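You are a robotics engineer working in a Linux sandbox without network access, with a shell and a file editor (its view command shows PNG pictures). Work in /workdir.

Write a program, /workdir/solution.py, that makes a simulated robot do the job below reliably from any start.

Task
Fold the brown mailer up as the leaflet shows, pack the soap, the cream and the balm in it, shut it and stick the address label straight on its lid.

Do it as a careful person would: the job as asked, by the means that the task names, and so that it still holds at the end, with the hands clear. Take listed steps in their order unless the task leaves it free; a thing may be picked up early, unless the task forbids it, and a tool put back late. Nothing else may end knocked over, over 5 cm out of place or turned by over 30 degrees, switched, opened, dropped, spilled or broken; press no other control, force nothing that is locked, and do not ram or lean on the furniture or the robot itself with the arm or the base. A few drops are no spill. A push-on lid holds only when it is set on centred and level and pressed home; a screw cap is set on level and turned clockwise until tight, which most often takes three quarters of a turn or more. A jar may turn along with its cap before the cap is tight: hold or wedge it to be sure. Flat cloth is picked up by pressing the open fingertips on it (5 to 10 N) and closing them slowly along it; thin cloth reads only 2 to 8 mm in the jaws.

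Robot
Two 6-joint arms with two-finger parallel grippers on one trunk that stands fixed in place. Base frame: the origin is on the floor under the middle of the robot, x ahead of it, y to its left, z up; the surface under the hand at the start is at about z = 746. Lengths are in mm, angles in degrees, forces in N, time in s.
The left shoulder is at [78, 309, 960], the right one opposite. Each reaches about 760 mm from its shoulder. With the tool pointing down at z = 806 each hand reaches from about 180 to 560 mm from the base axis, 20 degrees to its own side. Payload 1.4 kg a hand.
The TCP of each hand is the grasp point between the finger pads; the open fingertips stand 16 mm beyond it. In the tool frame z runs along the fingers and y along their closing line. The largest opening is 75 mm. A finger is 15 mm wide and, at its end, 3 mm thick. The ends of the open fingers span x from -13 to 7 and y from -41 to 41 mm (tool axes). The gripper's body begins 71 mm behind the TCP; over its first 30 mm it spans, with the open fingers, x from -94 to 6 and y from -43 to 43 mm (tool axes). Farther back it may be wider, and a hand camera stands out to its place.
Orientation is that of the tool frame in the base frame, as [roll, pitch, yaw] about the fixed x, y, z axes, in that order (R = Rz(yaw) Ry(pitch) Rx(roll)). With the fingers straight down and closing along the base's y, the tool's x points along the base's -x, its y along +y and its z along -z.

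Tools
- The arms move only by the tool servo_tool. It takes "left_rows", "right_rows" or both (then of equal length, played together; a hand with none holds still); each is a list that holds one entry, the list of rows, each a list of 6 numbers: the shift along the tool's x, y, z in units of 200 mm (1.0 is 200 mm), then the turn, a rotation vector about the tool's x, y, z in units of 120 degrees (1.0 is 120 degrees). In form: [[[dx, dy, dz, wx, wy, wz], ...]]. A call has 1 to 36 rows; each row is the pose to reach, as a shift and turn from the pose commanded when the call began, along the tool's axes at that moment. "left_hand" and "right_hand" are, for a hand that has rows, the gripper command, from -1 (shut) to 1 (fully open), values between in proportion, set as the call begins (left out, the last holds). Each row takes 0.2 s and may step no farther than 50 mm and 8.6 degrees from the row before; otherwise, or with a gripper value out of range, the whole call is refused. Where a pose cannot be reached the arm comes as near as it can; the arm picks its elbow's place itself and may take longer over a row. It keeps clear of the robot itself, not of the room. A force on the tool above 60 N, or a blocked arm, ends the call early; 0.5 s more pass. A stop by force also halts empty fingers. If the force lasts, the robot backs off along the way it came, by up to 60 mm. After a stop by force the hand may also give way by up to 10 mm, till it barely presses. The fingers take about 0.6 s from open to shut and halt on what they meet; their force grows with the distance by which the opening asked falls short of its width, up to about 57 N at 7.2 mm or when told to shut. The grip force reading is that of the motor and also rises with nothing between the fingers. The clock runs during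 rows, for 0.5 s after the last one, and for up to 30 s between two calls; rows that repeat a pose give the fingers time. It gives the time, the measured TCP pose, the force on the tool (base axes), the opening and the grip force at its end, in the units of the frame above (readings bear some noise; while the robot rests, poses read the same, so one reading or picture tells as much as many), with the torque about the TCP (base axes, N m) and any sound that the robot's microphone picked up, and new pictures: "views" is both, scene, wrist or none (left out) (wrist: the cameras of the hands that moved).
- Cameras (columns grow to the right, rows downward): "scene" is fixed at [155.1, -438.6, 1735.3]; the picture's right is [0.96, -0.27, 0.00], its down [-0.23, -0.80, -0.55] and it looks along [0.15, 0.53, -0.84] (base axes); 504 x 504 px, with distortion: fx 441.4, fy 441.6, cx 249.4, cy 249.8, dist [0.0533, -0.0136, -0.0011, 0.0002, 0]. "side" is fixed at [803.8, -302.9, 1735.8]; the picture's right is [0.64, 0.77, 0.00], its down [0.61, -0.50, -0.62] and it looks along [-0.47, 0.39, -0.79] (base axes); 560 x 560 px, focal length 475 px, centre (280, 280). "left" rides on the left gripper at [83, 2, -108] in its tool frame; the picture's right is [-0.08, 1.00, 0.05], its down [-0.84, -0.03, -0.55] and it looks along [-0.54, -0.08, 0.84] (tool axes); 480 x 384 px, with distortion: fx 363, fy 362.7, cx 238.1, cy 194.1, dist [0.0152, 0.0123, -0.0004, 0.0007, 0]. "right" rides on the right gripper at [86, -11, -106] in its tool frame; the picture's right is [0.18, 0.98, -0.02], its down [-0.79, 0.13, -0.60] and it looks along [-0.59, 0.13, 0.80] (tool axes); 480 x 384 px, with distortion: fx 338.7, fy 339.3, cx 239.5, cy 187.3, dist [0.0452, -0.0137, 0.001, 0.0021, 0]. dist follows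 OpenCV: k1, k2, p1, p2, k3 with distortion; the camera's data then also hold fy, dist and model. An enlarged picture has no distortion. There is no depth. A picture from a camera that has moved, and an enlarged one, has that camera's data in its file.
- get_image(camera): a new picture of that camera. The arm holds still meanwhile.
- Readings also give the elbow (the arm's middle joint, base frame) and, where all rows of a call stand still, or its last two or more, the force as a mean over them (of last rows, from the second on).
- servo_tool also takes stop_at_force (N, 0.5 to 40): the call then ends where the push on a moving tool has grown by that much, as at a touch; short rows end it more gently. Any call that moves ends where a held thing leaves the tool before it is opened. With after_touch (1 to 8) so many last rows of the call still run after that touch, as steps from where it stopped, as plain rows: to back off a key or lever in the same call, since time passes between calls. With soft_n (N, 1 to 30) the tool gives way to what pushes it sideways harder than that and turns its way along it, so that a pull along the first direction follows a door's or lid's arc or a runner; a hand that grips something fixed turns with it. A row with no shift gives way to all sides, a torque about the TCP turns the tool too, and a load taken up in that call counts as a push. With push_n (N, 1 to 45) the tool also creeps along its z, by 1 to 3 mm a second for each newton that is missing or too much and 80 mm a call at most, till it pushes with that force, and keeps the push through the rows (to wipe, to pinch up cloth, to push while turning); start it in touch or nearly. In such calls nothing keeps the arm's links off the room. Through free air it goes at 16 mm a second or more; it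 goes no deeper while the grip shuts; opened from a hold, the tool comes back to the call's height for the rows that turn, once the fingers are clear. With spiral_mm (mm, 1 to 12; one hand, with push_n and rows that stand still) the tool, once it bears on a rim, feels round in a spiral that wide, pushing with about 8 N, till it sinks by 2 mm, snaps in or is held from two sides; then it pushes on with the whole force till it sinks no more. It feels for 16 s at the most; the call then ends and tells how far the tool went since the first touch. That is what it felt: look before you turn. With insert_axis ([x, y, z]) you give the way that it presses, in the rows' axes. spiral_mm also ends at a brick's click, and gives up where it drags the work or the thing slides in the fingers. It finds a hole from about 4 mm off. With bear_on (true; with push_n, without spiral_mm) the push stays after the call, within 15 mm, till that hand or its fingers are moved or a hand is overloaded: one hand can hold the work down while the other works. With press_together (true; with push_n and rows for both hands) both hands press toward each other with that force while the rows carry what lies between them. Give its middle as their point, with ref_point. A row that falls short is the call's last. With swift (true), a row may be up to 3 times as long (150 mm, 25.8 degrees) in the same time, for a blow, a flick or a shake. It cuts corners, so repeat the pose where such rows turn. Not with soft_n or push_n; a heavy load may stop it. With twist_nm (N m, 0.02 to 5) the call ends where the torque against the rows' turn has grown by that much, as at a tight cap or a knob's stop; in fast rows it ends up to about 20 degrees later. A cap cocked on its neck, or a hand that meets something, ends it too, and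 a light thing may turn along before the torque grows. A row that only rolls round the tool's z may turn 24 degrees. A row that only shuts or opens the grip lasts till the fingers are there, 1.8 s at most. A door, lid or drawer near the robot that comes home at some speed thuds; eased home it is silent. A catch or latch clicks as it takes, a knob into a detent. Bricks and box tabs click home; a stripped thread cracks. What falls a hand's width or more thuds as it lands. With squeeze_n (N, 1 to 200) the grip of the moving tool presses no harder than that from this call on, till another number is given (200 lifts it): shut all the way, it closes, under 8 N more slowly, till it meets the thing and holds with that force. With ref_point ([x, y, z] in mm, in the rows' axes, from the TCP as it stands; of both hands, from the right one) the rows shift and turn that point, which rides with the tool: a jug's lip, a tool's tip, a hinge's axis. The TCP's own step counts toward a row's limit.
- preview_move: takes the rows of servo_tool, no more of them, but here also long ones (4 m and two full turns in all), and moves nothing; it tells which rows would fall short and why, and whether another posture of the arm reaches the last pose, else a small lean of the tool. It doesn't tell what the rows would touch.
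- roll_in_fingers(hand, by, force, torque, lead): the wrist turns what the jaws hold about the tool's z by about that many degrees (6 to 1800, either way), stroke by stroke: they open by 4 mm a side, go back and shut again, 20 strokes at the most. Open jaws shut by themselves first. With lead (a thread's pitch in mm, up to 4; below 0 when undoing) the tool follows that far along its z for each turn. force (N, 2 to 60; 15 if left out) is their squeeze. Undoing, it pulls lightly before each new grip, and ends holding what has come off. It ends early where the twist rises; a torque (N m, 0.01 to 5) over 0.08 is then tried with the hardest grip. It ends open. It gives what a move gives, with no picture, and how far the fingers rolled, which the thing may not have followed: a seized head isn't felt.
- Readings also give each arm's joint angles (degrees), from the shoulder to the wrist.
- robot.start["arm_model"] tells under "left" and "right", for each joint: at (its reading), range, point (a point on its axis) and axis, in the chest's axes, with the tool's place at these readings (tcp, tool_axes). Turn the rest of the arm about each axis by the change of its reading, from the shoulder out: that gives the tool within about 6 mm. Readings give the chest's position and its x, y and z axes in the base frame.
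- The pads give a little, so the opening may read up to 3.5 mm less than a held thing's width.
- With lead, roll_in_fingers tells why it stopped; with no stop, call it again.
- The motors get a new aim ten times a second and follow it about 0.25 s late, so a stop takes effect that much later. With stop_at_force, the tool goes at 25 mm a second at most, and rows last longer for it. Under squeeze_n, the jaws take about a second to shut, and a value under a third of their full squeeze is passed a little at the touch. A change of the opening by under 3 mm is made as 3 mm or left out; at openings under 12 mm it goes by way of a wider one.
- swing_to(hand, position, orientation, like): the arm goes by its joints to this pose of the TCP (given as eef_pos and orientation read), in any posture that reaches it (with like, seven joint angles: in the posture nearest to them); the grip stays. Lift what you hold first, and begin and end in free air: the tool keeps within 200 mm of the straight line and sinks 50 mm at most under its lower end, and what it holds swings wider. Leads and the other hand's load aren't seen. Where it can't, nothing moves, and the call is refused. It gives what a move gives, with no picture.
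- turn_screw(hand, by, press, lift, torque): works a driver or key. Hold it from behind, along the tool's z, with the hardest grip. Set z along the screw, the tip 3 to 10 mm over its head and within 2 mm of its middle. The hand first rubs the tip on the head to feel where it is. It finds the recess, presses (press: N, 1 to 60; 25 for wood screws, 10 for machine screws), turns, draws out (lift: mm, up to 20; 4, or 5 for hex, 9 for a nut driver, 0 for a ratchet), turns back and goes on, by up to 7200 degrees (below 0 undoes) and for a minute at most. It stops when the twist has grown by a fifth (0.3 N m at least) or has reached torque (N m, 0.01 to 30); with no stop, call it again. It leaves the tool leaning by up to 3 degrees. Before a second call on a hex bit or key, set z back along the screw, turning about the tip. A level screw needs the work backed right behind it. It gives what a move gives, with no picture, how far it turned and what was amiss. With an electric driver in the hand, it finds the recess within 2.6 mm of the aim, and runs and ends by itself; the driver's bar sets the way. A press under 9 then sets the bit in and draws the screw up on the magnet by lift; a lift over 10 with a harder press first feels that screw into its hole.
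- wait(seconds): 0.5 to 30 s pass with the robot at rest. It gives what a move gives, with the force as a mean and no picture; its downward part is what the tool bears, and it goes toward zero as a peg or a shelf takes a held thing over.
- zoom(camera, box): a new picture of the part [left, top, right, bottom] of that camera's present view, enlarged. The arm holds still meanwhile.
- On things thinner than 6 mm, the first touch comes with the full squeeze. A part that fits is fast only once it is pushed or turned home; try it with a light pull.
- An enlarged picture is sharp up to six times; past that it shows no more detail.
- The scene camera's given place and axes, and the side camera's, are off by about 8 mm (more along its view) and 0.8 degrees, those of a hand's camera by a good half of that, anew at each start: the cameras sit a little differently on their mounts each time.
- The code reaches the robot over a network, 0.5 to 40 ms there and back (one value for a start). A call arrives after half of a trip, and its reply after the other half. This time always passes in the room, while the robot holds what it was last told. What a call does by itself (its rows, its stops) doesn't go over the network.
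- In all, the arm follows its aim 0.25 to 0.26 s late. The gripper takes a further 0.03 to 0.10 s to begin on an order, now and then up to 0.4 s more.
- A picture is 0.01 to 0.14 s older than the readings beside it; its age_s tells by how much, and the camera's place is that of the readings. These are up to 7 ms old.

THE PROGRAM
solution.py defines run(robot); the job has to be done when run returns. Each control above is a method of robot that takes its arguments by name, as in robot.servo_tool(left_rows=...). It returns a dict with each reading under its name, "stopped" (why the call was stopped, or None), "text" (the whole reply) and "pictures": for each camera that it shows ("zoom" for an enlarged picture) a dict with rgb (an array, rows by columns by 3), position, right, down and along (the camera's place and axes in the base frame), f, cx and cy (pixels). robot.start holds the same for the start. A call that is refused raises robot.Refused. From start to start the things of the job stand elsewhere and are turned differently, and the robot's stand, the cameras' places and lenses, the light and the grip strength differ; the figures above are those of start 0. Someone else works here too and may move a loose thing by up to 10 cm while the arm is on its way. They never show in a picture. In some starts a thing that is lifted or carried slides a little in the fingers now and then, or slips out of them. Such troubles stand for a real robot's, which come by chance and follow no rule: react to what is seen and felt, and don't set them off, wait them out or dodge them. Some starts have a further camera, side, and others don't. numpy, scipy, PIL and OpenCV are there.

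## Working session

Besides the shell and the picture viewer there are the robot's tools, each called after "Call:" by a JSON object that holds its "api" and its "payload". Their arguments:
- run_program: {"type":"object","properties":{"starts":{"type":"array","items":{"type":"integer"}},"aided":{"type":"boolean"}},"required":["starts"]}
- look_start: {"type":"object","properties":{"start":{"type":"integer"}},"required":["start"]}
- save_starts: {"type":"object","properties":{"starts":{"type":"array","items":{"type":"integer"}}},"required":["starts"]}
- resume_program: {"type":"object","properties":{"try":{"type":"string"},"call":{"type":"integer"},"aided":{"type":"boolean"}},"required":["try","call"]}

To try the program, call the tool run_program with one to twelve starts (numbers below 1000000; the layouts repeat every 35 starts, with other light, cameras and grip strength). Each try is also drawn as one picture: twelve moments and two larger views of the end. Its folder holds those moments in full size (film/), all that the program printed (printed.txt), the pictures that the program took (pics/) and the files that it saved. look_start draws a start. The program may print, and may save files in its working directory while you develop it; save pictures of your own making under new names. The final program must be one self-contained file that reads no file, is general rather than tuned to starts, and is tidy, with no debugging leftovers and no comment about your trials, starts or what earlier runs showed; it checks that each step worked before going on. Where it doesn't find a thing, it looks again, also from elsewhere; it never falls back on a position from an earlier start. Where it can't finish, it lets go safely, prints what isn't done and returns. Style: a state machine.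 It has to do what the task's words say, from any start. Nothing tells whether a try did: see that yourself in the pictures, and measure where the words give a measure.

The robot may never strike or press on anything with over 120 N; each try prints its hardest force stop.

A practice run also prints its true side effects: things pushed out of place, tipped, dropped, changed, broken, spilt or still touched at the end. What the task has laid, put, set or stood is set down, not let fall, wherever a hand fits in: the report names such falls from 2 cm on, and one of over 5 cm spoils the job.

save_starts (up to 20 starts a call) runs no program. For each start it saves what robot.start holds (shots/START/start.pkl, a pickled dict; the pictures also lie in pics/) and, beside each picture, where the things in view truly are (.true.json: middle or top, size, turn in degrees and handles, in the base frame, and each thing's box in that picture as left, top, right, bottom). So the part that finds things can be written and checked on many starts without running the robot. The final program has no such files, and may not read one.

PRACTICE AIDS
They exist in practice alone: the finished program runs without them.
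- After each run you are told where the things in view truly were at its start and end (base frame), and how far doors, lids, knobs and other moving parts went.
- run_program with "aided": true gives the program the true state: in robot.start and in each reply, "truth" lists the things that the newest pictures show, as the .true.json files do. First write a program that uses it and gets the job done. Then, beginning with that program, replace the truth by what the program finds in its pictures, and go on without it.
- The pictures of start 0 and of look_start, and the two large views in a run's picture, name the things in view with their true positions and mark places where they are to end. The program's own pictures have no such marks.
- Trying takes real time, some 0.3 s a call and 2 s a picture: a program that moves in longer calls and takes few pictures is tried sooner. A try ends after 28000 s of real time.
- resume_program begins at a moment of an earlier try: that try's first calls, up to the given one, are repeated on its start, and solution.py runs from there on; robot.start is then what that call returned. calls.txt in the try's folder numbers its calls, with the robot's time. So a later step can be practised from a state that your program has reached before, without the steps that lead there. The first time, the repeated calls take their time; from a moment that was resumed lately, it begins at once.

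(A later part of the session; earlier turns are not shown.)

```bash
cd /workdir && tail -12 runs/032_start31/solution.py; cd tools; python3 - <<'E'
from layouts import *
rows=[]
for n in range(35):
    T=things(n)
    if 'order board' in T:
        b=T['order board']; B=placed(*b['centre'][:2],b['yaw'])
        print(n,b['size'],[apply(inv(B),T[k]['centre'])[:2].round().astype(int).tolist() for k in ('soap','cream','balm')],T['address label']['size'],T.get('label feeder',{}).get('size'),T['address label']['centre'][2]-T['brown mailer']['centre'][2])
E
```

```text
        if np.abs(d[:2]).max() > 2.5 or abs(d[5]) > 1.2: job.place = p
        note('look', d[[0, 1, 5]], tr())

CHECKPOINT = 'eJztvQk0Vd/7P26WjCFDZCZNoiSh9kYkSjKVRMhwXdM1NymlEJIpY4WUoUFlSpN9kAypJLMyz9Nt0kDyv9dF38+ntze/Vmv9f7+1vnvddfZ+nuc8+zx379d59t7n7OdeX7qL552pppLOFp8o6RBaN3u7qBA6qE/KyDS9h6WVo03UdhhAqCSlFyF0lm5O7lMiOkcbWw/yuapuThQGztLZOgrHGEJ/CGdp7xwVwgDVpwpkIY0l6VweZ08nwhGZg4dc3GxknDwdPewt3dwsj0SFsBx0sznk4uzu4eZ5yCMqMiqEfurMqBBGZ2vKKZFROlRno9SpraICovSjpHWodRjORuE4Q+itPY4QbMgqNLaKUecCKVLaEGqVKF1dXe1JUpo66FB5RFmdU5ed+q5JGlj7Ue7M7e1L4IELRaPSKvshOTtwcg8c2pMvdPaRMSQJj3KHamBRJLUQWkcX7yjcEhw32QYcz/+0QGimTl8rjNKQxtM5FfxH2teMUicdzt4ON1+lSTYzSpS8zWamUkoObWflU5UyEFzsnT3c/6laHVr/qYrDNpDTp13QlpwK3GB8HCk9CKFUlKQP46aSO3xB7nCqUArfwhhO6R3zoOTLIyFZXEnnSqGVT1LOexhB0W90o9R/1JdSf2Q45TxmVwpf9ySlfrpwiuF0lodt/t1sqn9M79FtY8WlVsPdyF939NNh3V4wI/k/5afvECiUINHljF/ecQ53A62S5rb3vmdBl/nZHaK3HMGXa52uLzwikbkcIeLwTyKgmO3h4uL4D2bT6dBRzPYtqcsyGpokotLjdXRnLlsj6sr6LWtaHZEduRX8HaEZj83xSWkbdLDBOu4Eqdr+sOTMFPdIMNW6Hidhd/MXw7AjjmC7Z3H6mGckuJlaGU66PKL04nn4z80y2zxTZnr6k24od4+pu/NfTJ1R+fcqf1W90POmOpoQgC3E1BAGGzc3F7d/goIg5cZo23m5T0+mrx3FqcgYuN/4CK7FpRwrr68CkXKr8i8uosJ2sizVrnwwgkQ13tu3Ki+GlzjEk4eVXyBj2zqfvJ/1YCz5CG7pxVQwQbWy+uqKfLR8M38UMIpGQp/x0dusClG6ZkrEZrq3gPetg51/YQp4HpaQzlFdClTrkseMeYvAFg6hVKxtLbZNNTDpRA0XzBD/IOorsgzm8FIXF3iWg3prkRD/0FG0uLJOaXVaI3gZy9E9+ZwFs9LgFoz3/IjCivbpjrwngrwr9w0ZXcpB2Kp0TXahWmDPpQgu0xQiisextHf6187aoXQxq/xLPxJ89uVclnUHKjVTB1Fyj0B2koz4a4Iz/OjZzpep0IGWmx3ntl03AMqD7wsHheYA8/NmBDHiUdi8omwwb1EhWm2H0VxTdAcESaM45vtEZP9ciTnoxPRdP19n0Tu5eDp7/KudnMmDPUs4ypD0hLlxvW4fuibuVm481IksKridaL2NYFr1Wpu7TkSQo+g0Ya1ajAQyRM9uGXmMqPyfK12up4fS11XBOJUvuiMgG6cFulCV6eIE89I+cLd0ICO/wmRhoKL1Jo0g87hakiuZ0ZmDnuVTgOpO8t8kV2sWJS09d9Vhn4k2mlWqsGpbKlF5BEKhnsW3tiXpwYBIOUJInwH8Hj++clLLGBqslvXJL1adcoY4dlLlhywdLd1IwxpO4D8HNpzw78Oa+qLZb+tPOuuP73FZ7//q9v86z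xfO0dwL9wVT3+9f7MtSvKNs4v0Y+Dh4FIzg+kCwhwuPslUXmCBc6Ar3NsXYGek//3hOBHtfD/CU02WjHWo3OlYl56KNZVdzXu4xgrJVPafunwtHtM67tDlCu4BDVJrVyJk+tC+ww+WdmTv8M/sYdBjI9gWqiVBTUclRFej4+P1Y4Femouq+n87NYlsI8F/fGgT7TM6r9/icoPZP9RZwNXyEmSW2Ct05IOGav298Tj1z/oGy1vc94GkC4fMFJWkYXJK6q1uTBRt+KjYZn83921cukXq2xLtKEktKZOS2PoAHsa/LQ51KeTB6+q1Oce9oYMtlkbMfeH7pcY0KWCfbL4JbBmCg2nJuGMm3AT0fb0Xc7KsvbVHnxjSfhBVlH14CGZOtWSp0BaYg7BH1L/fESVfRQsldW+Ee0y3t3VTKsOmsSdlVWWMoMRjBzHxZBzKo0X3EBPXhIf8Lmgq0cGq6hHPHec3CHFFg7vNvQJJYLLdff/UIOCG2cnvH0irwJIQ3I52pEpy5pRGdcEwTa81J0xpVqwEjNdIH9GhbEI3yZveLVgPIcMsooafFAWocUAi2KnyIwpY+pFXmGwTftIPHsu+1oY/PtwljQo6/tep/pgUB6ecbrsJzm6nmqepXYlxPG3Qg8wG6aRIUZ7Byfr0Ipq0fiB/zQBumwUT/owN1xb8yv/JjbuDuHgx8FLi5F3hINy5rChCCBnpMceqjopjjpEZikt2y3653NTX2oIWEGPblm3iQ15UOJJ1Ila/TzYwd9inbDiZbEHX38971RQKzeteitS7l9yyHuXKibf1j3wBz2ef1oSPjSExt5+GkiUWYWGqqXL4KFWzyIobmtPDNDySntokNJich3OfC6+LwGUBnEXbl6mPGMDv8UYinoA5s44/zSDUzhB/aeKkf8hr8DiSwACDRg8lg/MshUCxscchYtA55nTaMlP9QhU5Fakf//KoFz5zP8BTWbEb1O59JvLfoQBrHvl95ZdaD/CtsvRQsnOCmW0eFZT7lgUSrpQpnC3rB2ocqMECtG3nvjD53kd9+nl5cEJA+joT4y1dTzwuImSR9Y8RMLPEh+lT23Eo7lHZevc5Qe46nRuXI8KTa+4wDTYjpHl9T/cjcAJS4bHaXVqUWnXfx3lRcswyeYKw9Z2EljD19KBibOCH0mx5rFWGVTI04dnHUv0j8ylekaaiZOyz7Hli97GxtfUkL5U4oNTS2cM3qiWWWxF1pXgp163desShejE24fVtifbYdaXyvOZfc/QMcrrbfcRvPBitTb1zptRSdH0hrtlnXvX27Bt47IlteeGYHXC8iuc3DRB/KarmYswIdmCrmYPxqxQ7ov8lr+Lb5J/BHHmnfrlcVDII1QCu4ypjxZj/gy8SfHQBtoCeHW5qVZyXmtqtZQbW1B5juXRuy7GgxCLOsHmFp6EYHjXWj4nTwMPCO/mP/n53ofPmJ69ZHO8DDNTzbJqraUAHrROIZbZvfWvU/04KABDwOdJy8s3AgDQ+bDlV2xSJjhf5NqmP08+ptODKSI1TQDm5fypXJzqhFb3vl0yfr5x4Szzk+frdB8Buof9pg9gVjh916z+4ddRfH0pTpnyQaiv12vSaGldZCb4UwNjVJSeaIKODxY1ebUhcbllnpcY598wDKWqTU+Oq84Kxe+HJXy9MPeGA84RnXrcAl0NSExy9OidSbyybC3+/nwrZESIhyq3HCoq2Th7k+is0PpIObja2NV/PB76OL7fgBhMUNx4xFqs1gjgfbRoNXm6CETTX1OH4bvJAi1naxUR3+EZDseYVMszSb0FHO5dH9JT1g6btUOLmlA+xn6T2xIngfpm1detiJuxMIBwmPmdV3g5cRB8/cY2lGjIZf7XeL46H6Tcz1MFcPClq7kxvTKQGW7NndN4J70LsJNlZJe9w8vbggIF14eVf4AgPDvICYScf3f8Va7hcjs4DEHXKd8wMpZPlyAdvll4E8fwEudbwCjZhA94mNc3skbTr+lMKSH6DhQqjp/fql8OA1wtrATBGsAidqdTpb7De9XPZFtNcv82JZYhe+nPGjxVirGW1y40WwUy9OfM8b6EWNyje97NeKzuo5JnbwXdhEBy8rb3r+wpcOCkWzRYtlVQL9ryODBs++opzksNtj2vTQhM+YxYuwen4gsVyL/Tm8SAniqY8HpTUqQPk60Q/+LAch+zUvgfJ1q6Cwn7K2isluSGTfv1nqk8nvQFrI0HbTO66v9tkQCrucQG3a/RqERe8XPOlfC/YfezAQR6+N6Q2d+kxvVAN8HDcdOqc5Anzyw94s5bkLEq11nDgjdGAd042W9C1vEGND976uvqfgRNku27AlI4jT0Fnqwae/Mkda46ahcXr7wj1SmIdFlg47hng/LuJQHaKZVw8JeB9v1W4Eh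frPmm4PVoHzbvYebLi5J9uxAjFOAZE1KLrTn8FQRRzK3UrgWvV6FDzeu+F2K/Y7cMNNmlpeaUhgVA+lXXEGeSB+/DJtOJEb29BUFZy2tgvtqAt6oK3KOqsnu0FgSaEvDZaQuNHUgpkVlqrCpw8296BNwayPJj8yYdV85nwNn5ZiLW8uPPRJWsBk+1VtbdCggA68tuFe+SHaTfCKebC+jeB+ePRTZaAbpzpUCOs+6a5rCsX3RizTr/xDIDlRdUq6vupCN0JwWufZXoFcOdyplUy9IN5Qhp33tSWW4BurYhHcA7qXX11fdKod0Ai3nfcaeQskVtj2MvbuwXplUO3pddXo7PvdPMNX+4G40g6evqY2VPX4Rkel01/xSBL1+3jCahcOpFUs6sc1ApJB4kum90mr559sy2+RFE2iaQIMG87W9vi9A/fwvisL8+Ye2vgqUk79bO0DqPsW7dGHIrC9tZjx7lZamHvd+0XHG7Hfrsd1qG/3+9hlmK73S1570uzh/IuA2l4gjuX4sp/88JYO8n+0vJ3a/Wtoo/qufnv4Ezd2KlNzW4OkCBTV3fE93LwSLctuytokJoT5huIvyrSyYHeW5jvLevLPDySqfGwC37AdLqYueHjebBuMZ0kWfKKhD/2336o6eFMDrhjFLabdvg/KDZhG64vAPxvadl75dLp1VT2wuWnPdy2qGbz4tvmzrfsAyGgVb7/qYoIZNbsE3ikdBuvK8VLKGU/QaQmP5Bub6tCV21mhjHQcWJa2uUDBhZtIeuPqZ0tThgB71ivjHyZv0b3nfKcHPtjN04sLAtLTnHuf/L4ufPmvWRVsmabbCu5aDel2PZsfSPe4rNz2aL0H+FU5IbekBpAaMflAl/ronNczopl47VfyEz3YZfD8+AoxSPds16lBl0K0rOEtjqqW87frHe070b61WAh7FWt937XhPVglR732+ikxzCjmPpSgp8Oo0ORocBDzrF7hlk3uirLLYKOW994lyTzwMFP52K6SD0iHy59P58435NC9+Ukz2yKIkwoX1EhYMj+QDvQ0rjBbuQsaL1+lwvBSFeb790j2HzeCjm3LsprwavDYK4mwQ4om0PZTSM8pLo0/80hvtsRHXztUD17xKRTtfNUMOK9nfjy5dwB4RqzLeffeFjsQZyvwOX8YDNwx+b6v4DH6Sq+4ZHFcHXL+uk3qhSbEXLM3bwlXvoNuEIZgSuwQWOTiW9zp8RZRHSuRqZf7K5Ntk+SqkLIbC/dI26omJ96yvwZuI1dyP6ygmVevxpaa2fDRMIg+OuBDXdWJ1ro3FlPnfpsTSDWBQhPLbtBjjNk83TYaQnBlOFNMtNhPtCwiNbwjjPe362V2vRi//pMbi7TMFzlU3ggWtTtqKN+UwH5W3hxSvLoEe1Jz/PKbo0tm9cQNj5cdkRWATzYkUdFvWAaJpdcVngR8QJUb0o70/qDBlFmvQRfQDhob3E+deLcAIKle5d8pPakHj5xQpyIkQRj6pHCP/1UTKFnBOey1SBVmPodRrxZbwLFvDek/Vm/9s+X/cIqREN3+PpClHS0Sw9WK4pNdN2icawbLV8m0wMWWWN7Y+NfoVZVIJIM901RyAFW8KtgTxdqO+Bh5FZaHHoBJuQbsKQGd4NWQd6xQ9xsgHlmh3q7Xi5TLX531PfpXPJI2buzzyLWFT7aN77H1yZUWI6qcUouWdfMv/6+amm89aVGOnutxla07UoTYmOVL4+HcQxvL5s0Hk1iIIFVHYbvMFkEYuX3IkHmYHzt80dkpv/t3j/R0SEPy2qOlWGH3GhPX9nEUrR2iAnkksOOxHMY9uxvBRlrFwbubls/qabZwma6rXwSHomMvPeRaAl1yP3KJs38EKa7dzTmgCFRGxey1zaCDgSLFayrkJeYH0orv594zj2+Di9oEjp4M3Q7fqxswuJ3Vg3oZXF/NXbWgYAwrc9TF/ZCvyObVUU3NP3sgWbrH8IvvuyGgYHrz+NPTr9GJiPonDOa14Ere5sq9hZpwlDWxpe21A/rQ+E6ppKsPHQlfcwgv0IXcWp8q6rhaQT/vPGaapGaw5c54fjt/B+jPqnDhP96DmtK0Cdcz8PP04oKAxEpdt7v60cIfSI5t1WoTvmWI2puTVPoP0c2r17V8fUZGyCtQrfbQxaqtFHEfurfjFdPc19vg1Sj35c59JJ9GrAuwEIbC+mnVzYdFMfk29IYY+juQHtgf6Pk0JIpdUZasMz59F3kJPuOkoaHCTvQyR9u/YsN4TFlvMlz49SDTe4Rj46A3P+zcbPhFJZIWxrCaFO/yfw7E2VqP3Glix8rTCt3Vpbhh462+w7mBCwBS7HEfa4MzajCr6T3niLYa7HglzbxD2wgOR35OuL1bFV5zGRjYorgXqhlpBoXdV/izORLL5TtXr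irVA/r12LFdlc3Abb11/37LAbD/hbnMgZW6mMxq5YrEwmEQU5b3aNedx2gPc42Mg2MdGs0o4U5RM4DSmi/PrEjMRHwcGqvi44bAriveUjfd36LHYeJnlU78laHtvW3YSw9WmnkBMZOkqdZYP/tWiNqv1V1kj5t/SDzP0ylzSrcZDCuGD1Sa1yGF4Mlrrupz621Sc4xMOzYGQifUOd9FCkBqEWrNT+XcGC5uZ7L7EdHf9Dz1X30WTFyO3avucRl1bkPSsmMSN08vx4hJCkp77L4hGCrmuH/FryfbW5N8RemjvoOz+cvGNrwUg/x5dOoK4TTwNOI29efgxfD3FN6M6LLDHdkRH68TFjC0Lflidf7CCzW483GlKsd9DfhiQ+u6EymGUDmoia7tpx4cb3SxBWqG0F8v9+nLD9v+bI5kVnspbmR9MCjSW7/Pf/Mw0FkyMHmErQmkxD92OK9qgSmJDIXzTRKBwMnHlU+sQ9HH7y9WMnNqgm0fUg7/UNGDzgGpDAnbjgEqHi6mWNYmYGTnoK+nNIxU+dZtOLn5r3gkkRVLfBss5n8eNJO0Bx9EMQZeQi/XqMGByfmB5BqhP850+S4Y2x2R4dL1Ah17zpnv6Da3R8qTOTAqZPEBBG56zdgdKQFLywdMghra0ZulB2Rvlf7+rm3yg16PtpQYtjF6cvvWD/2gV9tpUwzgxOzvuHZpfKwCjpt9trv7M87qXZJJ5Jn4XoP8Ond14QyoYZ+q1+3u2+wYi9+Vn8M5izDcI7qm9n5qGHf8pWK3xsyTbZsQRhdPD0d7Zxvyji1obG/jHUXZzGVnFbXLl3pXG7UObUBUCB3Bxd3mX18PC7S+7LnZXwqojwtYlnn2AevtnknmqBM4qO68GVBOgKdYV9ZluhBBHN66JmGiCGmaX7uQy/MExSdErcsz2gWf3WFw3aTuDiYYdqlu5O4C452T8QEDfWhbQu6XexsX9vo1hNr2H2ykodwZHFP7Xoq9KLuKCr2mtz0dsnH2cPunrzajNnV6oxPFAF/c9KYja3v3f9q9QE9RklZ5oh8tGpoLdMoYtyQYJaLSh/nnGd5ropILct5rRQ+iGbun99j8XtH66d1LanfpSKPZVOKHqX5K6X5KM6OlNJzht68u6FhdMDONk5jlC9aoLq9RZZrmi8zyjY+X7D1eMrNQ45vlh0vsiJDYwTbN55jlT+27suWY6YNZ/pQ56b/m6TP8JLYB0md2lMVm+GQrO1bPYJ1jlt+c50T6LJ2xZ5b/LegO6cMzY/8svyFj3+WgWuFpvuwsH2d5lCfVTmyav2GW3+2k1eLfJTHNV5jlW5FPt1wxzd88y2/17yJprJzmq8zyD0RmbVxpumaaD37Zk+g7wdQgM81XneWvNk6z8rwhOw0dtVm+/YHQZ919ctPnb5vlp1t5rjJesWH6fI1Zfg+OpGAjP33+9ln+NB6wOfCAzYEHbA48YHPgAZsDD9gceJjh/zceZvj/jYeZ+v8bDzP2/DceZuz/bzxgc+ABmwMP2Bx4wObAAzYHHrA58IDNgQdsDjxgc+ABmwMP2AweKP3BB/+z3dfB/7/4/zw8r9ehobg0EVoqKnrC2fq9F4mgLvWNs3P0U3RX7sqV7Ggi0JoUkxrzeIp8C93EeWOJ4EDkilch+k9RsO3VxNNxRNCRdyZLYN1T9DKYuOtLPBHc2m4emLD4KZI8Kop3u0QEb7eaEqi6i5FhQIvs18tEoGBg0L+loBgFn/JpPZNIBIynb5VpRhejpx8qswWSieBrn4scq1Mxyrz0cvDRVSK4cV4k+LRaMdJ0sSmxuUYEhBqrwzE8xSh/R7RawE0iuNQyThduVIQ81ue1uWcSQcn6kRx6uiL0TeiO2Zl7RPBCzXLrl1uFiMEz3ehBDmkG5Npn8mN3IfpesJeWK58IRE6km2UOYWjZSQXx8EdEEMBcWJV0GkOGWZav1yMi8DTReoJbgqHK8wWWX4qIYLwnjnGrHEIpZWB94zMiqK8L5K5YV4Bcn4d711eQ2uPioZN1y58g72R++qGXJHvfu6z/PPYINaxM1xKPJqKdKzL0O08/BU4Oja4nY4go5bJzwjbLp2AtC11sSywRXbta9lMUPAXtkmF5MJ6IcnCvNI8IPgUfuh3KricQUXto+zqt78Xg+hBnGetlIjo11GAbUlsMlkrF3jl8hYhywzr91e8Vg71nsw73JBKRxfb3PA4hxeDSkheCe5NJdG2CP5VdMWgrW3ax4ioRdR8NXEWtWgyu9mU2wWtEVEnFoIhfVgz6rb5xCt8gotGsj2zax4tAo02mz/ZbRCQs+EDwKSwCuyu+mdhnEtHmC7iGtfRF4KdbzZDfXZI9XP7RCeWFYCVVa2R0FhEtN2ebEA4tBDLm2lVJOUTkcHTTtQr9QhDYmmZ4N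Y+Iyi/v1EjlLQRuaio8CflEtDXRZV/eWwysXZFvFfyQiKy/Fn7/lIyBzXpW4+6PiehOXFvnDjsMnCz7rmBcQETs8RPgwhoMbN1t9P7T5yKkbPlid8Z1Uj1/mV7ALRR2Nmq4OcMV6t+4mr9h1Bp2a76W2/3EFdYW968S3WMDx2rclM83uULjnr20a27ZwNB0CdnW965QL8ZQrorZFlJzDDdtYXKDNFFS8sDJFlae1t5/QMoNLu0f5Hz4yhb6Wfw45rPVDX6pNVB0VLCDAjpxKRtM3WBPlWmK8xU7GPlesjTd0w0WaJae/cmEg0uM2DrXRbpBTfFb16K8cfDdXVxQxU032OV417egHweDrRcX7DR2hwGpn7D7BXh4Z2+qq90Nd/iNOqZa57AD7Nm0JtuCyQOqCrVVmig6QpVQdqkmew+4toQ2TZPGCdplMQQurvaAmCof+8paJxh4Q5p2sZIn9HNlIlDlOMPsrcnnh294QsFuwSLzyy5Qae8381RxL7h2WPDw3h0E6Kn5iu9rshfsRuE9bysIsJs7uOeYuDfkSg7Ztc7QFaayvxPXy/WGRK0rnmFdrlBy53B4WC8BZsrKF1jJ28Bxm6/BNN0EWGe0Mpk2xgYeuGn1TaSBABdN2JoJTtrA+46D3zeSZroi9TRNzHhS+5rZjh4tIcCXTfe35L6xhQHPuHXW5ROgwGe1V8VqdvDhBAvVQBYBhjy9ubz4nh1s0l0UciGDADcGxAjGSODgF1nJUvxlAhyXXkM1FI+D0nFpXNQxBHhdIHc14LSHE8zy/heDCDC6qUdSLdQennVryQ5QJEAYnSESleoAZeO+2OymJ8C+3T3len6OsM5s79trUS6wL9hP0hzvBN0q8l6MrnKBzHnCirr7nKGJy0ncpdvO8CDxud4WfRdozygoyC3jDBP43l9bs5oAKw/dX6GQ6QQtbpiNh5LsfrZOSNdI2glSm4iws0NXuCvaj7s7yhEaml7flFDjChc3sZl/XeQIf7zkTdrl4gbd9n/iJxg7wJWMay0zuNzhcbWyC192u0KOgJjW+47Wf52mrHBCqF3n2L/rRVotb1LuULpzRhXLOLly/MprQayMo1v4zLgpZN7TzsI7qAcHH9n/rI8whu/2Zrn+UEyh7N+ld3e0POQQRVk1N67dmCVVOER5/EJaTRFsnO2d7aK2z4yJIfS2Lm6H/mmBQUuxgY8yivZMrwm+/cfaIITB29LZw+afdt/PLPgbMj+H3g5TxRjepniNTwpjavsP3J+cNIVL9PdnUlHtgY7UPuOTJ6eiPo4rfb1dQFm/EDzd/ymEZMYmqjnSbEyAG3kL8/8I4cEtxg+TVt045v8ZuoNjm9vsqS+dugkTPju4J1+IF07lLSawPoWwZXHaHqifL3R28J4xZbUWt4ny5FT870bS4Fb93SAanNxComco6083bCZ6ZirIIcSAwld1x2aiZ6biPFJNKPIhd8rsTyCSEiVT7kG5suJRyuzvYQRlNsY2vRFb8Rilnojw2fMp9R+l1ENPiZ7BKf5B4AyIZrHmlb/dCNT1ZY693D08+zj//5S/L1+4tnz3MEp+P0gnS5IfB3sbM+mtUP2O+Db2W46IRVG9/7hrMNqz8dRbhcnpQRH821MIl9BDAh9JZ5p+iVY8NbkbSDrrLy544Iim2oDaDapVXDjo/VQP2HRdTVebJIIdqg4S4YRgNNVWB45iqludRlIuO4KM3eIdtm7BaK1G69SVKX234JgZ3Pb/26NlcLpzh8lk5nBchAf6QI2cUbJpQwP44SOlQsPZAG5dbEi/XT8OTixd3Ke9eRLsKvLjzBf4jnbwlDh/YqxDlUG1z76bPQVnNwjF8dG8Qm0BxUnbm6rQj8nbBnsT3qLHuef3+fDeR6dicH2ag28AsWhl2KNHpeASnaqOkwoC970FTByd7wPriOQQubWCkLCfq/qaDQu86MDw5oQbBzyyeNtn8Q/NYCWD/ETMihYkqr4jyuB4O1hu13bp1vFeVMm3pu3be37McYOfxWVeeowYT3+YQ6QC1fTa7H+3sgEVxN7f4O91jwIjo7l6iOT+fI0cXWN9ng4jMwOWG6MVdSA/Vj1rfWoegvsUdRWXeMHl6Xa3o3lqQadSZAmP8TDIZggoudpTCRZV3LTOeGuGvXHVlsu99RSE96xlVlhRCp4Z2/MeYSaisLPxfNbC/nBBPXTgX4F+iiFfkD4bfDOLiP8u24/KxPfbdUV3Ik07H4mgJwYwSKXOZ3M3EUw0PmH2pc4BzT5xirJfowC8zz5CxbEMMywzyWvckgQ+mpyx/RLRiaTbRTs9dfrBovYvixd77V8Yhg7N7T4vipiuvPFkCNz8So41IQKje55mX8n5dbfBuz+JyKjF+JgZ6caq22obnR45RKkP/+8RMQ8fP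8gUWqcCtT5HVdwJVoQ1Carf7egMYT6xT2asTB+yyvL0yBkZw/enpN5salf+s0fbkfKZinALhnZc1urCtvWDbVed2O5v7ATQxueahLUJdmcfbWDrbSLoGjSlXYcVAs39Ls9H3RLAIzP1nRHC+7ALTVuklcrvoCUVzaMaIp0gXENu1aKofpQqGLyC5t1fCSN5OFIZEI1f+Ov/pleK1RlBd1E80+5EJdP5w0jcBKvdLW4VgzNKK3wrW0sBLsR88SrLufetpOxLvv3k5iiKqUjAj+hLQ7bSG/YdK9mgK6G1fu3Ir83XM6khb7uk9aEV2NJArR3HjEPAQEVuxJYhbmzX5v62zeu+oQ8bDW49k2ab1fPOKG2RV+8HH74JhHb85ISLE5S+vd82hqo7Rxd98uHGtAo8P6dVjSP7gsYjIaIL2LStE5Kg4LNeHo69qS9c+X099CRoaB94uw9qbPeiWyOuDUuUag0uGO2BY/XqkWsKVf/srW1HfvQQ8/0hdOJDCO2kXC0w3v/A0fJmNaDbN0Er3LUFkzDSPvVAuhk8omcwEK5+ByR7bpcbNvQBJlPhUIKbA9blmsxpxIhAd7hx4UnVAbAlar/C6bZ2lJ1yhi8k6K9skSzdd12N7szCgfSDWvBGYFcFUOF2e5bdMf9b23blEyo/Ai+Bkv2ZXTc7olBEbAI1vz3NnHpvXjIJa1UNoW27226I6y6Hd25qPT79Qxi29zMKUzv/vvv/8PKhg+/7xLHzzBxHDlp0AsWfKYMcFizYGHNI6tiDTwDUHeDvuCw2q5ep4ayl/JkXqx0+U6WPMUP5UMnMEephEBPPIx5suwjjqvnKtJ2dC4vMj8I/rJGcH0gmmlsHRLMUoKxxMfvzwo2Q8wvTmlSu/ZDFNz42mlMLeg5X9JbcMoDy7IFZ+NE/DCOJuH6ri19qBAnW8GYSxKrRUMWyWp/BZ0ilNftCpoMu7HyuvckmugaVNDYoX0/rBNmo7oIkey94VvTaJqvQETN67Hnp/PJ85Jmj+/hMeC9YQUezXs2lG+1KG8zweftXwkhafUzSRgzm3w8yk1wOdhmMMF8F4+u3KXzYNf9LOpqS8GhNqceo1RF/naBYCJzb1RiDcmjm1ONXP/FQHnMAsbvf6F27sgz6Fn/RdDdfDi/Uvd7mpfr7W9uSY1dWCqqJYxc3DR9L6W0CHw0Pt2y2Hwdp2feGHZRYsb6uEzE9Wr+2SHblmenkdy7Bktm2jgkKfEW32+lDKhzOImqJMKLTz0Hw4IWdXN8mFuzg+ZufcNELABK/VIv62QQWKBQjBesuaUK98NUWjR8NIRGvb/vsuTZ8Iy7h1rZdC+46vEWPpY7zzzxSMfW+2+y15WgPU7Xy7YcD4HleL+8tszbwWOb+8I94Kcz0ddfO4MA+QLz0NcnKpAz9GJK76ZXYCRie3Vq16Ssea4ngDmI81Qmufsk17T7VBjJ7RnFh6p3ox7MDR1e+sJ6nFxcEpG77E3GSnQsHUt4q65fvtDBk9SPIQWF8fo9UdNjs6FXtDlDxiVa6YLIBjMRKXn+iPvdb2zi5SxxFJybRx8WR6UIEDriby/8htac4fOh4TbMn73cgpd0o/8kwuhw71CUwYVDfh5a04r9c81yMPde/+EglngrS3hE3ovP5tSGpRthfdnEyC4YijvZIO7PB55Wve8OVe8ExYg2TJhMH1iGbtsOBvR1t+2YiIpgvNT+Q2Ozdy04MiGL3OEQrf4pCuM3SRx77YAbTiCIDLy+qwnNaI1Vf8erw40WpwXyezX+2j+QK+1MmJ7c2YJdUaO3H3wOyBErG1mq1AVPm8wdLDU2wD0KjRk1XOsBBv/rApOEeVKt4Q+BoYgO4eM7lZkIyHqNe1HJv1eou4HZpkbnmmgfgyejehOZrfegosVblhPtf2dm2zTQTn1O98J1tootrlnZyvABfPTlLO3Tn90hfJb6PsdKcRgftxQ1iMwpB6uHvZ4jicwNJXrlBUeb9OHp0XEXl3jce6LFpKH3grQjMqhHOvcv7O5AsIy/vj2DgwVbKjH9sU6OB+5dT24RWCGN2Oen32iprwPnTJYvplovN6l0+PH5x0xVqrL82IFqtix6up7XwYh09jjbqxkWUeizCHMxC/O7JfUONLmbLdqaumh9IQa4/Y0X2SUAT2yXb8tvWwd172QKXG1rC1L6ISN77/HCYd3LsR/wOmO1l1BW3wvTPJttv0evDqnlEELmJX+IF13WAMoTP7NHFwP3h5K9BTRrY02st/QnhKaBH0qzR5CsRGeJTmfL44wGDqEPF4qg9mPJw2x4dRwyw7N1xRaE9CokzEgciHhKR95K9FUuOOM3TiwsC0n29vgPPLRbukdYpcQZuFioCsqZCN+JP0cyrt+LasrXAoQrxvD0UU2HwAFF7X4215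5lbr2bDp3wF41TkETH+vWxAHMZcpYks3U5E6662RJ8L/R2AKi0Gml69UlhztKICzK8CvSIx55akLsJE9gZ23mN9A5Jbxr8e8vjlOc+erqvhZ6xCb0z4RQcHF8PV+nWK3U8YYPs55yRW/U8ghibMQk8+D5ykvurvwSE+P5Aevl43qnFtO/y0JMAn76oYtPcVelX+zBxeDFqFb2pSgfvCzFtXRe+HwSx7xzsK/zCMpELv5o8as16Q+HXl4FvnCqBaTS2mVN8F9Kr8GxIirTBp+Qfhfq87gcjJGmCt1YnsCCdWSgm0IUM5G1HVMD0ok2Z88KNXNWA2TXYZv9EHFjeoPtVZ04GaqTtTzZX+ShjJhuFCqq6zC/dI9mwVwU8VytGb7FuldJ7zT9K7B7P1vO+UINYlxGs2y+rRCK/2M02vufUUxtYUXFMqQKGT7lc2OgjD9TduX5owZ8PMpMM6rSLFftNTSZBosyxbinHQjgsJK39FZy82P2YQEMf0lnhOWP1gwJ46tkqMDonM6hVnPOv+CDkhzXN8e90aPkhqfNfs4G5w0FWkPaOKFzvynfV0TDo93GfC2n/deQERkqzeQY0aXGrQPOWOyklTDcgrfNShc9MeaEl1qOxxth5cpRxa95XKGL6T7ue/9N3wz4Y28HF/lRQJOLhtnRmdtzpBLvWXVf1eb4HMjieVnO7bsYOVY4NBW/vA1mWc2pyxrejG/Q5jTYNmVPypizaobS/slfygXvTzOhp4tv6BdmYncCgYbmuS60fN8awOtdhf8Ujd3SWmJ/bQzAuImdRysTj3QmwVajEwKKELml/PRkTaz+JwPjAPClL8HlkEPlR/5yrLmFvP7nCZdUReB7hxPZv62UNxGPA+gvmj5FKM7bGg3NYjgr/pdRlzxkArcazxBE+1gPwH5JhZHxBJxY01f9rNrniQDvNK+f6I6vovvbRV0Oqa8yI4ppxWc1yIC/qn7zJbunYYjfJt13+YthwLlwxUo+6rAD3nuTRA5gI80moRZ/49b3dABfOn29f90IFPlL4nEI/vgLs36Xu2eBvCnyC7SmBoLxxXGWHtWLf9zzxScnN9kJdyJXoGb8V0hfYBr5wHTAT1TuCndpkg02KJfY6IJ+jwjYAdjDn9sTK14CRz8cngF9lIxLxkzU0JA/jNpJDjc0gVwq+ue8MV0Q7SSx5eS3TuR70qA/RKMQ7z9OKCgISi8gLpFRbukRy4tJ+Yvr6KWumSr66Nn98jSRx46uxXVYw2RBvZPDe7iTKrLNwNrWnm1MMu0m3f7D8ORKqsliXwiMMX1TcPpOBZsFLpTOfL7SK/6eXFO5raWwlhKp23AjY9b0PHDGleJ8UJYehNOidPIy2sXNQWGBX0C0gVIkfbVVQrAdXzJb5eV3mg4gFnW/bcTiR69cq24FJBrGNpsNrLMirIbUdn51i0gE3bNsc7eGU59WC9xe72T1TyMPejn+FnjoPwRIbbmtKkjXDwiKqmZPJBaLjzkvxzP+U/W/4LiIpZDH3tRZ1SXwb8mZoR3TrbkfVGbYDR2+AltYMFxnz2idl9qQLEcak6L+v7AJhM8koZeN4GSrfl893qM8USBl4lrn/XhYovi5Uc16sFrFtZzZZUdqM+//5EfOZfGdqkbwwqjhfOv/qaSR/eegR8Ni8BTSF3N37hmX9ulV5bFKtl9hj92FmbKyRwH1x/NhLWJzf3g0zDieu4hnvV6KX0sMARPSGoW1WeyZjLBb2jmR70x8/sJ/yVcEtob6w4xYsVxsurNv78DAx3e8UyrJbAeKS/sL/JqQeeK5b4rTP8BSTmsEOqVplsmGlol6+GFDdUY9WQ2TFQhczF73b4+H9C24413K2OmkS3pc+L82kvwCNJ0/IFFsmpwnLGO8yHhSCM7mU0eM+6F166P7g3+BCE18M/Vm2JMYEh+mDS+/EfhpGs7RPSGjIbQmHEPSVv91UgiVXPOtcENAG2PQUV5oU74FCjiMveGw/BJF2F3dDSfvC4VEXm48VOINHhEnjd3Qrr1/ve3tn8FsUVH5+0KOgAiRZnZdec70ZuY2kfDHn+ike6furjKx7VhT+Q5JDY/lXzih9I+owJSNjMD6R8Fpr1F8tbwHNeIRUn/GvAcG91i3zKxJxAOt6sugd5vkHfE16sZpUThQH7LMJdNwvAFs/qpiWffm18nUlf1AxM9R6KYf5opErsXCOYzDFlaOthxI76cHYovWCA4XFOXJ0evwLijJ9vKtDpY8feixW7X+VjgJ/fSN9/VnUW1Yu3qA6dWoJtEEvOWH2aHru/+0h8tf0CgKQdK1kwIbcZ7l1MdzdIcxfkiz/HKqa3HVrfXv76DaMhjObd26mhbAiNvrN1p0rI/9kcifD5NKedQgU6E0P8+vDwIBhydm7bxdsCtld84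uA5x4kxPNuVfEmTCKoPuSyTSyoGo7Rb6i6kFQGNn7bP3zDtwfCh63/wSd0E+UHDq0f3tIJVy9YyVjYNIuva6+9q3vyVJ9svRicMu67QzAuImbQnw00ptj8D9Im+V6Upm1/vxFWJFTxLakAuvm7CSzcTcG/4+BYfMLee0G5vQ6Pbn9CnnPjh3ABJ+FLvsIqUBBvU8WhxlKz43SO1YlGXtuuJY2o1BLrvsgNgnQrhrHUZO7ZqufIx+41lgGrrGv9yj1960U4NuXy5H4DznkeObO84oH+2eZAWgRrrVDCQy3jIhX26ekC1t3MM9UpmDC1uW8BkW+5hZV9rqzJ8ZHo86zUNhNxZdp5eJ0wg1twx0Pt0J3QsVubRWWUIDwZfaYM//uHnSBYytIWFat5nvXwfXPA1SfH2GgbWDkQYs60BjP8gqItJWWDOifvG0iuIwJrxY3LdkUwEbgRmubfkI+fU9BcvpfWxW1GLxX2E7qFkESe5T5kNIINJMNbIbRiFDtk0Z8X8lTCSzPF9oofaFz60SeiefanpWgzOs21+ztQ2f0AcfeoXFlOj56Duu4PQ9bXlyNjoraoCNrdHKneTOFbi2wSC1nxufRAkBg8lcnlFGTNhe7SU8sDG3+0cHN2mTcMgjjH426XZnesE/QX83hrbOLB1Qz6HbfN+gl0MZl8uSP7yuI6LK+Uk8MNgcyrjZ2tNauhUnDRwM28ShBayZxiMcmNhec4NWnJM0JEq40eRsPBMGAk+mjwNwMeQjj5R0vg4Uv4regSfQN4Z9C84UM1bzrroXjbiuqTizi3fD9o3v8VtCesEvNoyoZPUrlCDL3BNXBcRbLldf3dddzao5HTxXtkRB5ycfGRSkw5ihMhTnQrbLqE7zLz6+AudwGuPJ//h3f0Il+Zz767Pwt654q/+o5EzUSBTZ0q7UzbRrHSf+t74jH9Vmdoz4udMuXqbHUXl7j+qzISNWK43kl2VkQ3o5ZcoqDyJQBRaHaxzTqF+TK//v2EjVP8bNvK/YSP/GzbyH3jA5sADNgcesBk8/D8YNsLf+rjpTTcR2AfwrznplgPO0ek0jZDom0zew5/tckCaR7AIUw8RGPt+w26b5YCRGPwlMRL9aI0kdtcgB9htzVRWJtERe8396LVzQDpbx4A+ibaRSluZA3NA8xO1i/YkmrWnwKJkUw44wZAucZJEr/cOdFJblwPW7HM6FUmihbjz5DeuyAFxW0wiUkm0VsNt9XThHOB03E8ln0Qn0MQ0pvLlAA+niZFeEq132p39Ln0OmLCrQ30k2uvrx3cHSPT4fRfWFhIt7C6tmciUA9QGgy4+I9GjTeUWnzlzwIbrtV+TSPRqY2Jam2gO6LrSmuNAosPpJUdGFHIATbGwjCSJDrapvZupnwOk1bLTnpPaQ/b6x+B7njnAgur1TjMSfbSC/XRAUg5Qxx9QbCCNpOtvq2U/eJMD6G2S/ZRItHXdl/Ei9lxgnHo5xaabiMJk7H/supyDfBTzb/iQ6JxYKX+qqBy0WJqZPoZEJ6Ic0dVBOajDr7TkHokmrqeLLDmZg9I9lalfkujq/ac4Sz1y0DOP9spBEt1joqwuZZ+DzNtcAHMPEWHe+6QbD5Dovj7CGhItqPuSv3Z3DmrIuHF0N4l2KtDPZ1PLQZX7Tnp7kOizN461HdmQg/Zuv+2XQKIf89JdZpLIQQeDvWyNeoloA+H25u7GbHThKCfdHRIt3njZvyg3G42NVcQu7SMigt74GGdINqoeMFAJItEuZy/sBAeyUeC1AGa2fiKqhfXnrkpmo/gnaWJXSbRNakryud4sVC1/4eL2ASIaVBlQ3JCchc4ZmtpMkugB/4wvr/ZkIfG11O4Vg0T0rnP0uN+3e0jtu5JzxhARadx/v9826h4qFFXELg0T0bnjNw6ek7iHQsqq96UHZIFTTLwcfqR6/ja9gFuoIY9D1+coAeL5Ak2jRmzgA727PFHBBLgs45DQky22cHN4+iaGOAL8xDx4kSvUFqJ+D8E76QQYSR/NGdtmC38wqK1AeQSovzbZBJO3g4zV8uMTRQRYktW8IjrIDr5fobi35RUBrt2d7RXWYQf1cRp6fG8JMJG7POKCCg4OHDNLsxggwLN5jE48cTioFhIhkjpGgLJj5/wUv+EgwEY0HzK7wqCt6Mk7E3vYIyVymf2IK5S6djumgsoBfgnaOOmZ7Qovt4ubvrntAM2jtA4KDrvCFX5mJ6ssHeEa2nzW4LVu0NflY7ibkBPsP9geReXoBh2dC1T6Opzgp5D7wTF5bnCt3YdopixnKLX0MM+iCTe4IzzwyqdzLvDMhVyrZTvcoTt34dOjCgS4hv9+VH60O5ygSzibdJsAV2Y5jjr0uUP+ttpa3tWu8Bsru5mlugeMSTc3q73jCuv4RUYhq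Z7MIlntPa9tIA/zylB2F1K9LbxUdwVsYebDyBcaBi5QIu6bba6dLdTBeax6sMEFPlDQL9PItYV9G/gumIi4QBblj+se0ttBFhax4Sd0LjDkc4T7qb12sF5sw883fc7QBZfCpH/TDrILDiofLHeGySy2bj+pcPBD3acjETedIS/rkB2DCQ4WfuhUkgtxhqGGP59uzcbBADsz7XxHZzhKS9X0jt0epliuTLC76ASPnDiqGHIRD7lFDcMZxJ1gsMoRyVFZB5iknqixI8MRRidypdC8cYDBHhJlFWsc4Yd24xNRxx2h446JW7I3HaBL64VyNhknWNbPocom5ADPLSs6G9frBItqOU+gEDwMYnX18LrhDKvch9MlP9lDvL46n4i3C3zcm6plZGgPXfR3rt27ggDHbAP6aW/jYIquydhILAGKRul/zh21g86qBYtTOFxhgW6WmbkIAd7ZzJpRxG/z12nKigb//B8n6jNxI/vKExoGleShUfj3tXwKGpAz8JGVs8R+WN68byPU3wQL3ei03zHtgVa9j3e8W0b5JSp8NbnK39fI+DoSfzZeBF//jxf+z8CMNjAdNEJZJ/pupFyg5V9tPkddyWW+TB6W+Sv3D41vg+n533IrJk3gdXcvxWvJm2BM6U3VL7168LSurs47mWmbuxdgDZXvf+YK2PT6xDOE3tb+sI015f9g3A/ZONtE/eca8Rs16bOgNeK5tiKGtAIi8jJvzpNTuY/oLr/gZ7DJA+8d8sMEVLygnMP5d2aLMCTz41XPh41dwHZyNdZ2rA9piY4tX2lyDiYLbbFOWHIePDyl+iMlpQ8ptq05/cK+C1XTvpYIrFzYlux51ohTXcLpS5nfSPkuZI04tWV/pzNlKixOWMgaMWYy7MS4UhJQbt19PsbZDf3I+FC9y8piZo04++RgJlSHzt3e+r+bXZaG9FlQs5dn6Je+2jEAvEvG2wjqLchBOiVa3boGJCU64GiUteG+t+hyytYOlN5n9jYqvBud2jVmhNhbgJj1x9dKTscwQhCTJF74BIJuchc2r+xAlY7Z5xP3DaBtu17LqOguLKBinman/EDD9L/FNC6o2acqP+wKZ/IFNPu/G/or/YI+zsbSzToqhCqKvFKnJ4dDMf7PeCkc42/BUnw4cZwUbhVuLU4OJ49TxCnjAE6NEk6ijdPF7cEZ4fbhDuAO4g7hbKc3yzvjjuJ8cH64c+SneWG4aBIRh0skE6m4WyTiDi6XTDzGFZGIEtxzMlGNayARzbh2MtGHGyERH3BfycRPPB25EXzwjKQMz0o6kLh4bjKxjCJYTi6LTwtWkQlZimADubx5WgDJhCZFsINc3j0tMCYTByiCg+SyzbTAkUy4UQSe5PKxacFpMhFIEQSTy+FTggU8ccJfIR/I2MFfJx/IkMDfIh/IPY3PJh1IbYt/SCYw8uHZVM1Tnh//knwgO2x8Lfnwu4vGN5EPZI+LbycfyI4S3zddJzkUbt7YOPxnMlMcP0bOVuGpaEiZHJ6BnCniWcgZwHPSTFWI247nJzN08cLkzAgvSc4O4FeTs0N4OXI2hQe8IqmI30oz1Vyq5PJ2Gko76pIJQ4pgL7lsNi2wJhN4isCJXHafFhwlE74UgR+5fG5aEEYmoimCOHI5cVqQSiZuUQR3yOXcacFjMlFEEZSQy8+nBdVkooEiaCaX26cFfWRihCL4QC5/nRb8JBN0tBSU0pJRSjuNUjKxjCJYTi6LTwtWkQlZimADubx5WgDJhCZFsINc3k27UGjto52BljntDLSsaWeghaelwMCVzPEmH3xof0HrDO0MtIJo/xla52lnoBVJOwOtOEqdJL9CcLQkx5P6hDBYOts52pD/Ui2EycXK3cPy0DQ1zz82ec0bg7b1v/zywmPQYqeCGvfC+c7754XKf8wrMCtKLW1Hp2uj/FiVf5R7CKOHm6c7OSyWhHl8ErmNHpMONqT2kfn/AGD+02o='
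def main(robot):
    job=revive(WallFolder,robot); rig=job.rig; true_obstacles(job)
    job.tip_up(); job.angles={'bottom':23,'front':23,'left inner':12}; true_look(job); checkpoint(job,'tipped')
    job.raise_back(); job.angles.update(bottom=0,back=55); true_look(job); checkpoint(job,'raised')
    job.set_back(); true_look(job); checkpoint(job,'back')
    job.set_front(); job.lift_off('right'); true_look(job); snap(job,230); checkpoint(job,'front')
    job.fold_ears('left'); job.lift_off('right'); true_look(job); checkpoint(job,'left ears')
    job.park('right'); job.fold_ears('right'); job.lift_off('left'); job.park('right'); job.park('left'); true_look(job); snap(job,230); checkpoint(job,'ears')
0 [157.0, 281.0, 6.0] [[-2, 106], [23, -7], [14, -83]] [76.0, 114.0, 0.0] [120.0, 118.0, 75.0] 74.0
1 [149.0, 275.0, 6.0] [[15, 94], [-21, 9], [-8, -89]] [76.0, 114.0, 0.0] [120.0, 118.0, 75.0] 74.0
4 [162.0, 261.0, 6.0] [[0, 82], [-17, -3], [-14, -81]] [76.0, 114.0, 0.0] [120.0, 118.0, 75.0] 74.0
5 [154.0, 253.0, 6.0] [[-22, 89], [-18, -5], [12, -69]] [76.0, 114.0, 0.0] [120.0, 118.0, 75.0] 74.0
8 [147.0, 280.0, 6.0] [[-20, 93], [-15, 8], [-5, -97]] [76.0, 114.0, 0.0] None 73.0
10 [150.0, 257.0, 6.0] [[11, 79], [14, -4], [10, -62]] [76.0, 114.0, 0.0] [120.0, 118.0, 75.0] 74.0
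11 [153.0, 256.0, 6.0] [[9, 81], [-1, -15], [-22, -79]] [76.0, 114.0, 0.0] [120.0, 118.0, 75.0] 73.0
12 [161.0, 256.0, 6.0] [[-11, 89], [-27, -14], [-10, -95]] [76.0, 114.0, 0.0] [120.0, 118.0, 75.0] 74.0
13 [150.0, 256.0, 6.0] [[21, 76], [1, 2], [-26, -69]] [76.0, 114.0, 0.0] [120.0, 118.0, 75.0] 74.0
14 [158.0, 271.0, 6.0] [[18, 70], [20, -5], [-12, -74]] [76.0, 114.0, 0.0] None 74.0
16 [152.0, 286.0, 6.0] [[4, 101], [0, 2], [12, -76]] [76.0, 114.0, 0.0] [120.0, 118.0, 75.0] 74.0
17 [156.0, 255.0, 6.0] [[12, 81], [3, -10], [-4, -79]] [76.0, 114.0, 0.0] [120.0, 118.0, 75.0] 74.0
23 [140.0, 280.0, 6.0] [[0, 88], [-4, 22], [11, -68]] [76.0, 114.0, 0.0] None 73.0
25 [144.0, 288.0, 6.0] [[-17, 96], [-22, 9], [12, -71]] [76.0, 114.0, 0.0] [120.0, 118.0, 75.0] 74.0
26 [160.0, 278.0, 6.0] [[-20, 82], [3, -6], [-17, -90]] [76.0, 114.0, 0.0] [120.0, 118.0, 75.0] 73.0
27 [148.0, 291.0, 6.0] [[20, 91], [-14, -13], [-18, -85]] [76.0, 114.0, 0.0] [120.0, 118.0, 75.0] 73.0
28 [156.0, 276.0, 6.0] [[-12, 74], [25, -4], [-9, -49]] [76.0, 114.0, 0.0] [120.0, 118.0, 75.0] 73.0
30 [154.0, 258.0, 6.0] [[4, 90], [13, 7], [12, -69]] [76.0, 114.0, 0.0] [120.0, 118.0, 75.0] 74.0
31 [156.0, 286.0, 6.0] [[15, 95], [21, -1], [9, -64]] [76.0, 114.0, 0.0] [120.0, 118.0, 75.0] 73.0
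32 [160.0, 279.0, 6.0] [[16, 89], [-11, 13], [12, -62]] [76.0, 114.0, 0.0] [120.0, 118.0, 75.0] 74.0
34 [143.0, 292.0, 6.0] [[-23, 82], [6, -14], [-5, -96]] [76.0, 114.0, 0.0] [120.0, 118.0, 75.0] 74.0
```

```bash
cd /workdir; grep -h "hold(" exp/e8.py exp/e9.py exp/e10.py | cut -c1-200; grep -n "hold" runs/032_start31/notes.txt | cut -c1-100; grep -n 'self.hold(' runs/032_start31/solution.py | cut -c1-140
```

```text
    job.hold('right',-88,-45,18,[{'bottom':65,'front':65}]); st(job,'hold','right')
    job.hold('right',-10,-145,22,[{'front':30,'back':b} for b in (100,120,140)]); st(job,'hold','right')
6:[72 99s] hold right -98/44/-108 0.00
11:[83 126s] hold right -115/44/-36 0.09
16:[91 146s] hold right -90/20/90 0.57
1208:        self.hold("right", -88, -45, 18, [{}, {"bottom": swing, "front": swing}])
1232:        self.hold("right", -12, -35, 22, [{"bottom": 0, "back": a} for a in (50, 100)])
1257:        self.hold("right", 0, -152, 22, [{"back": a} for a in (100, 120, 142)] + [{"front": 142}], 70)
1283:        self.hold(other(side), -8, -45 * s, 20)
```

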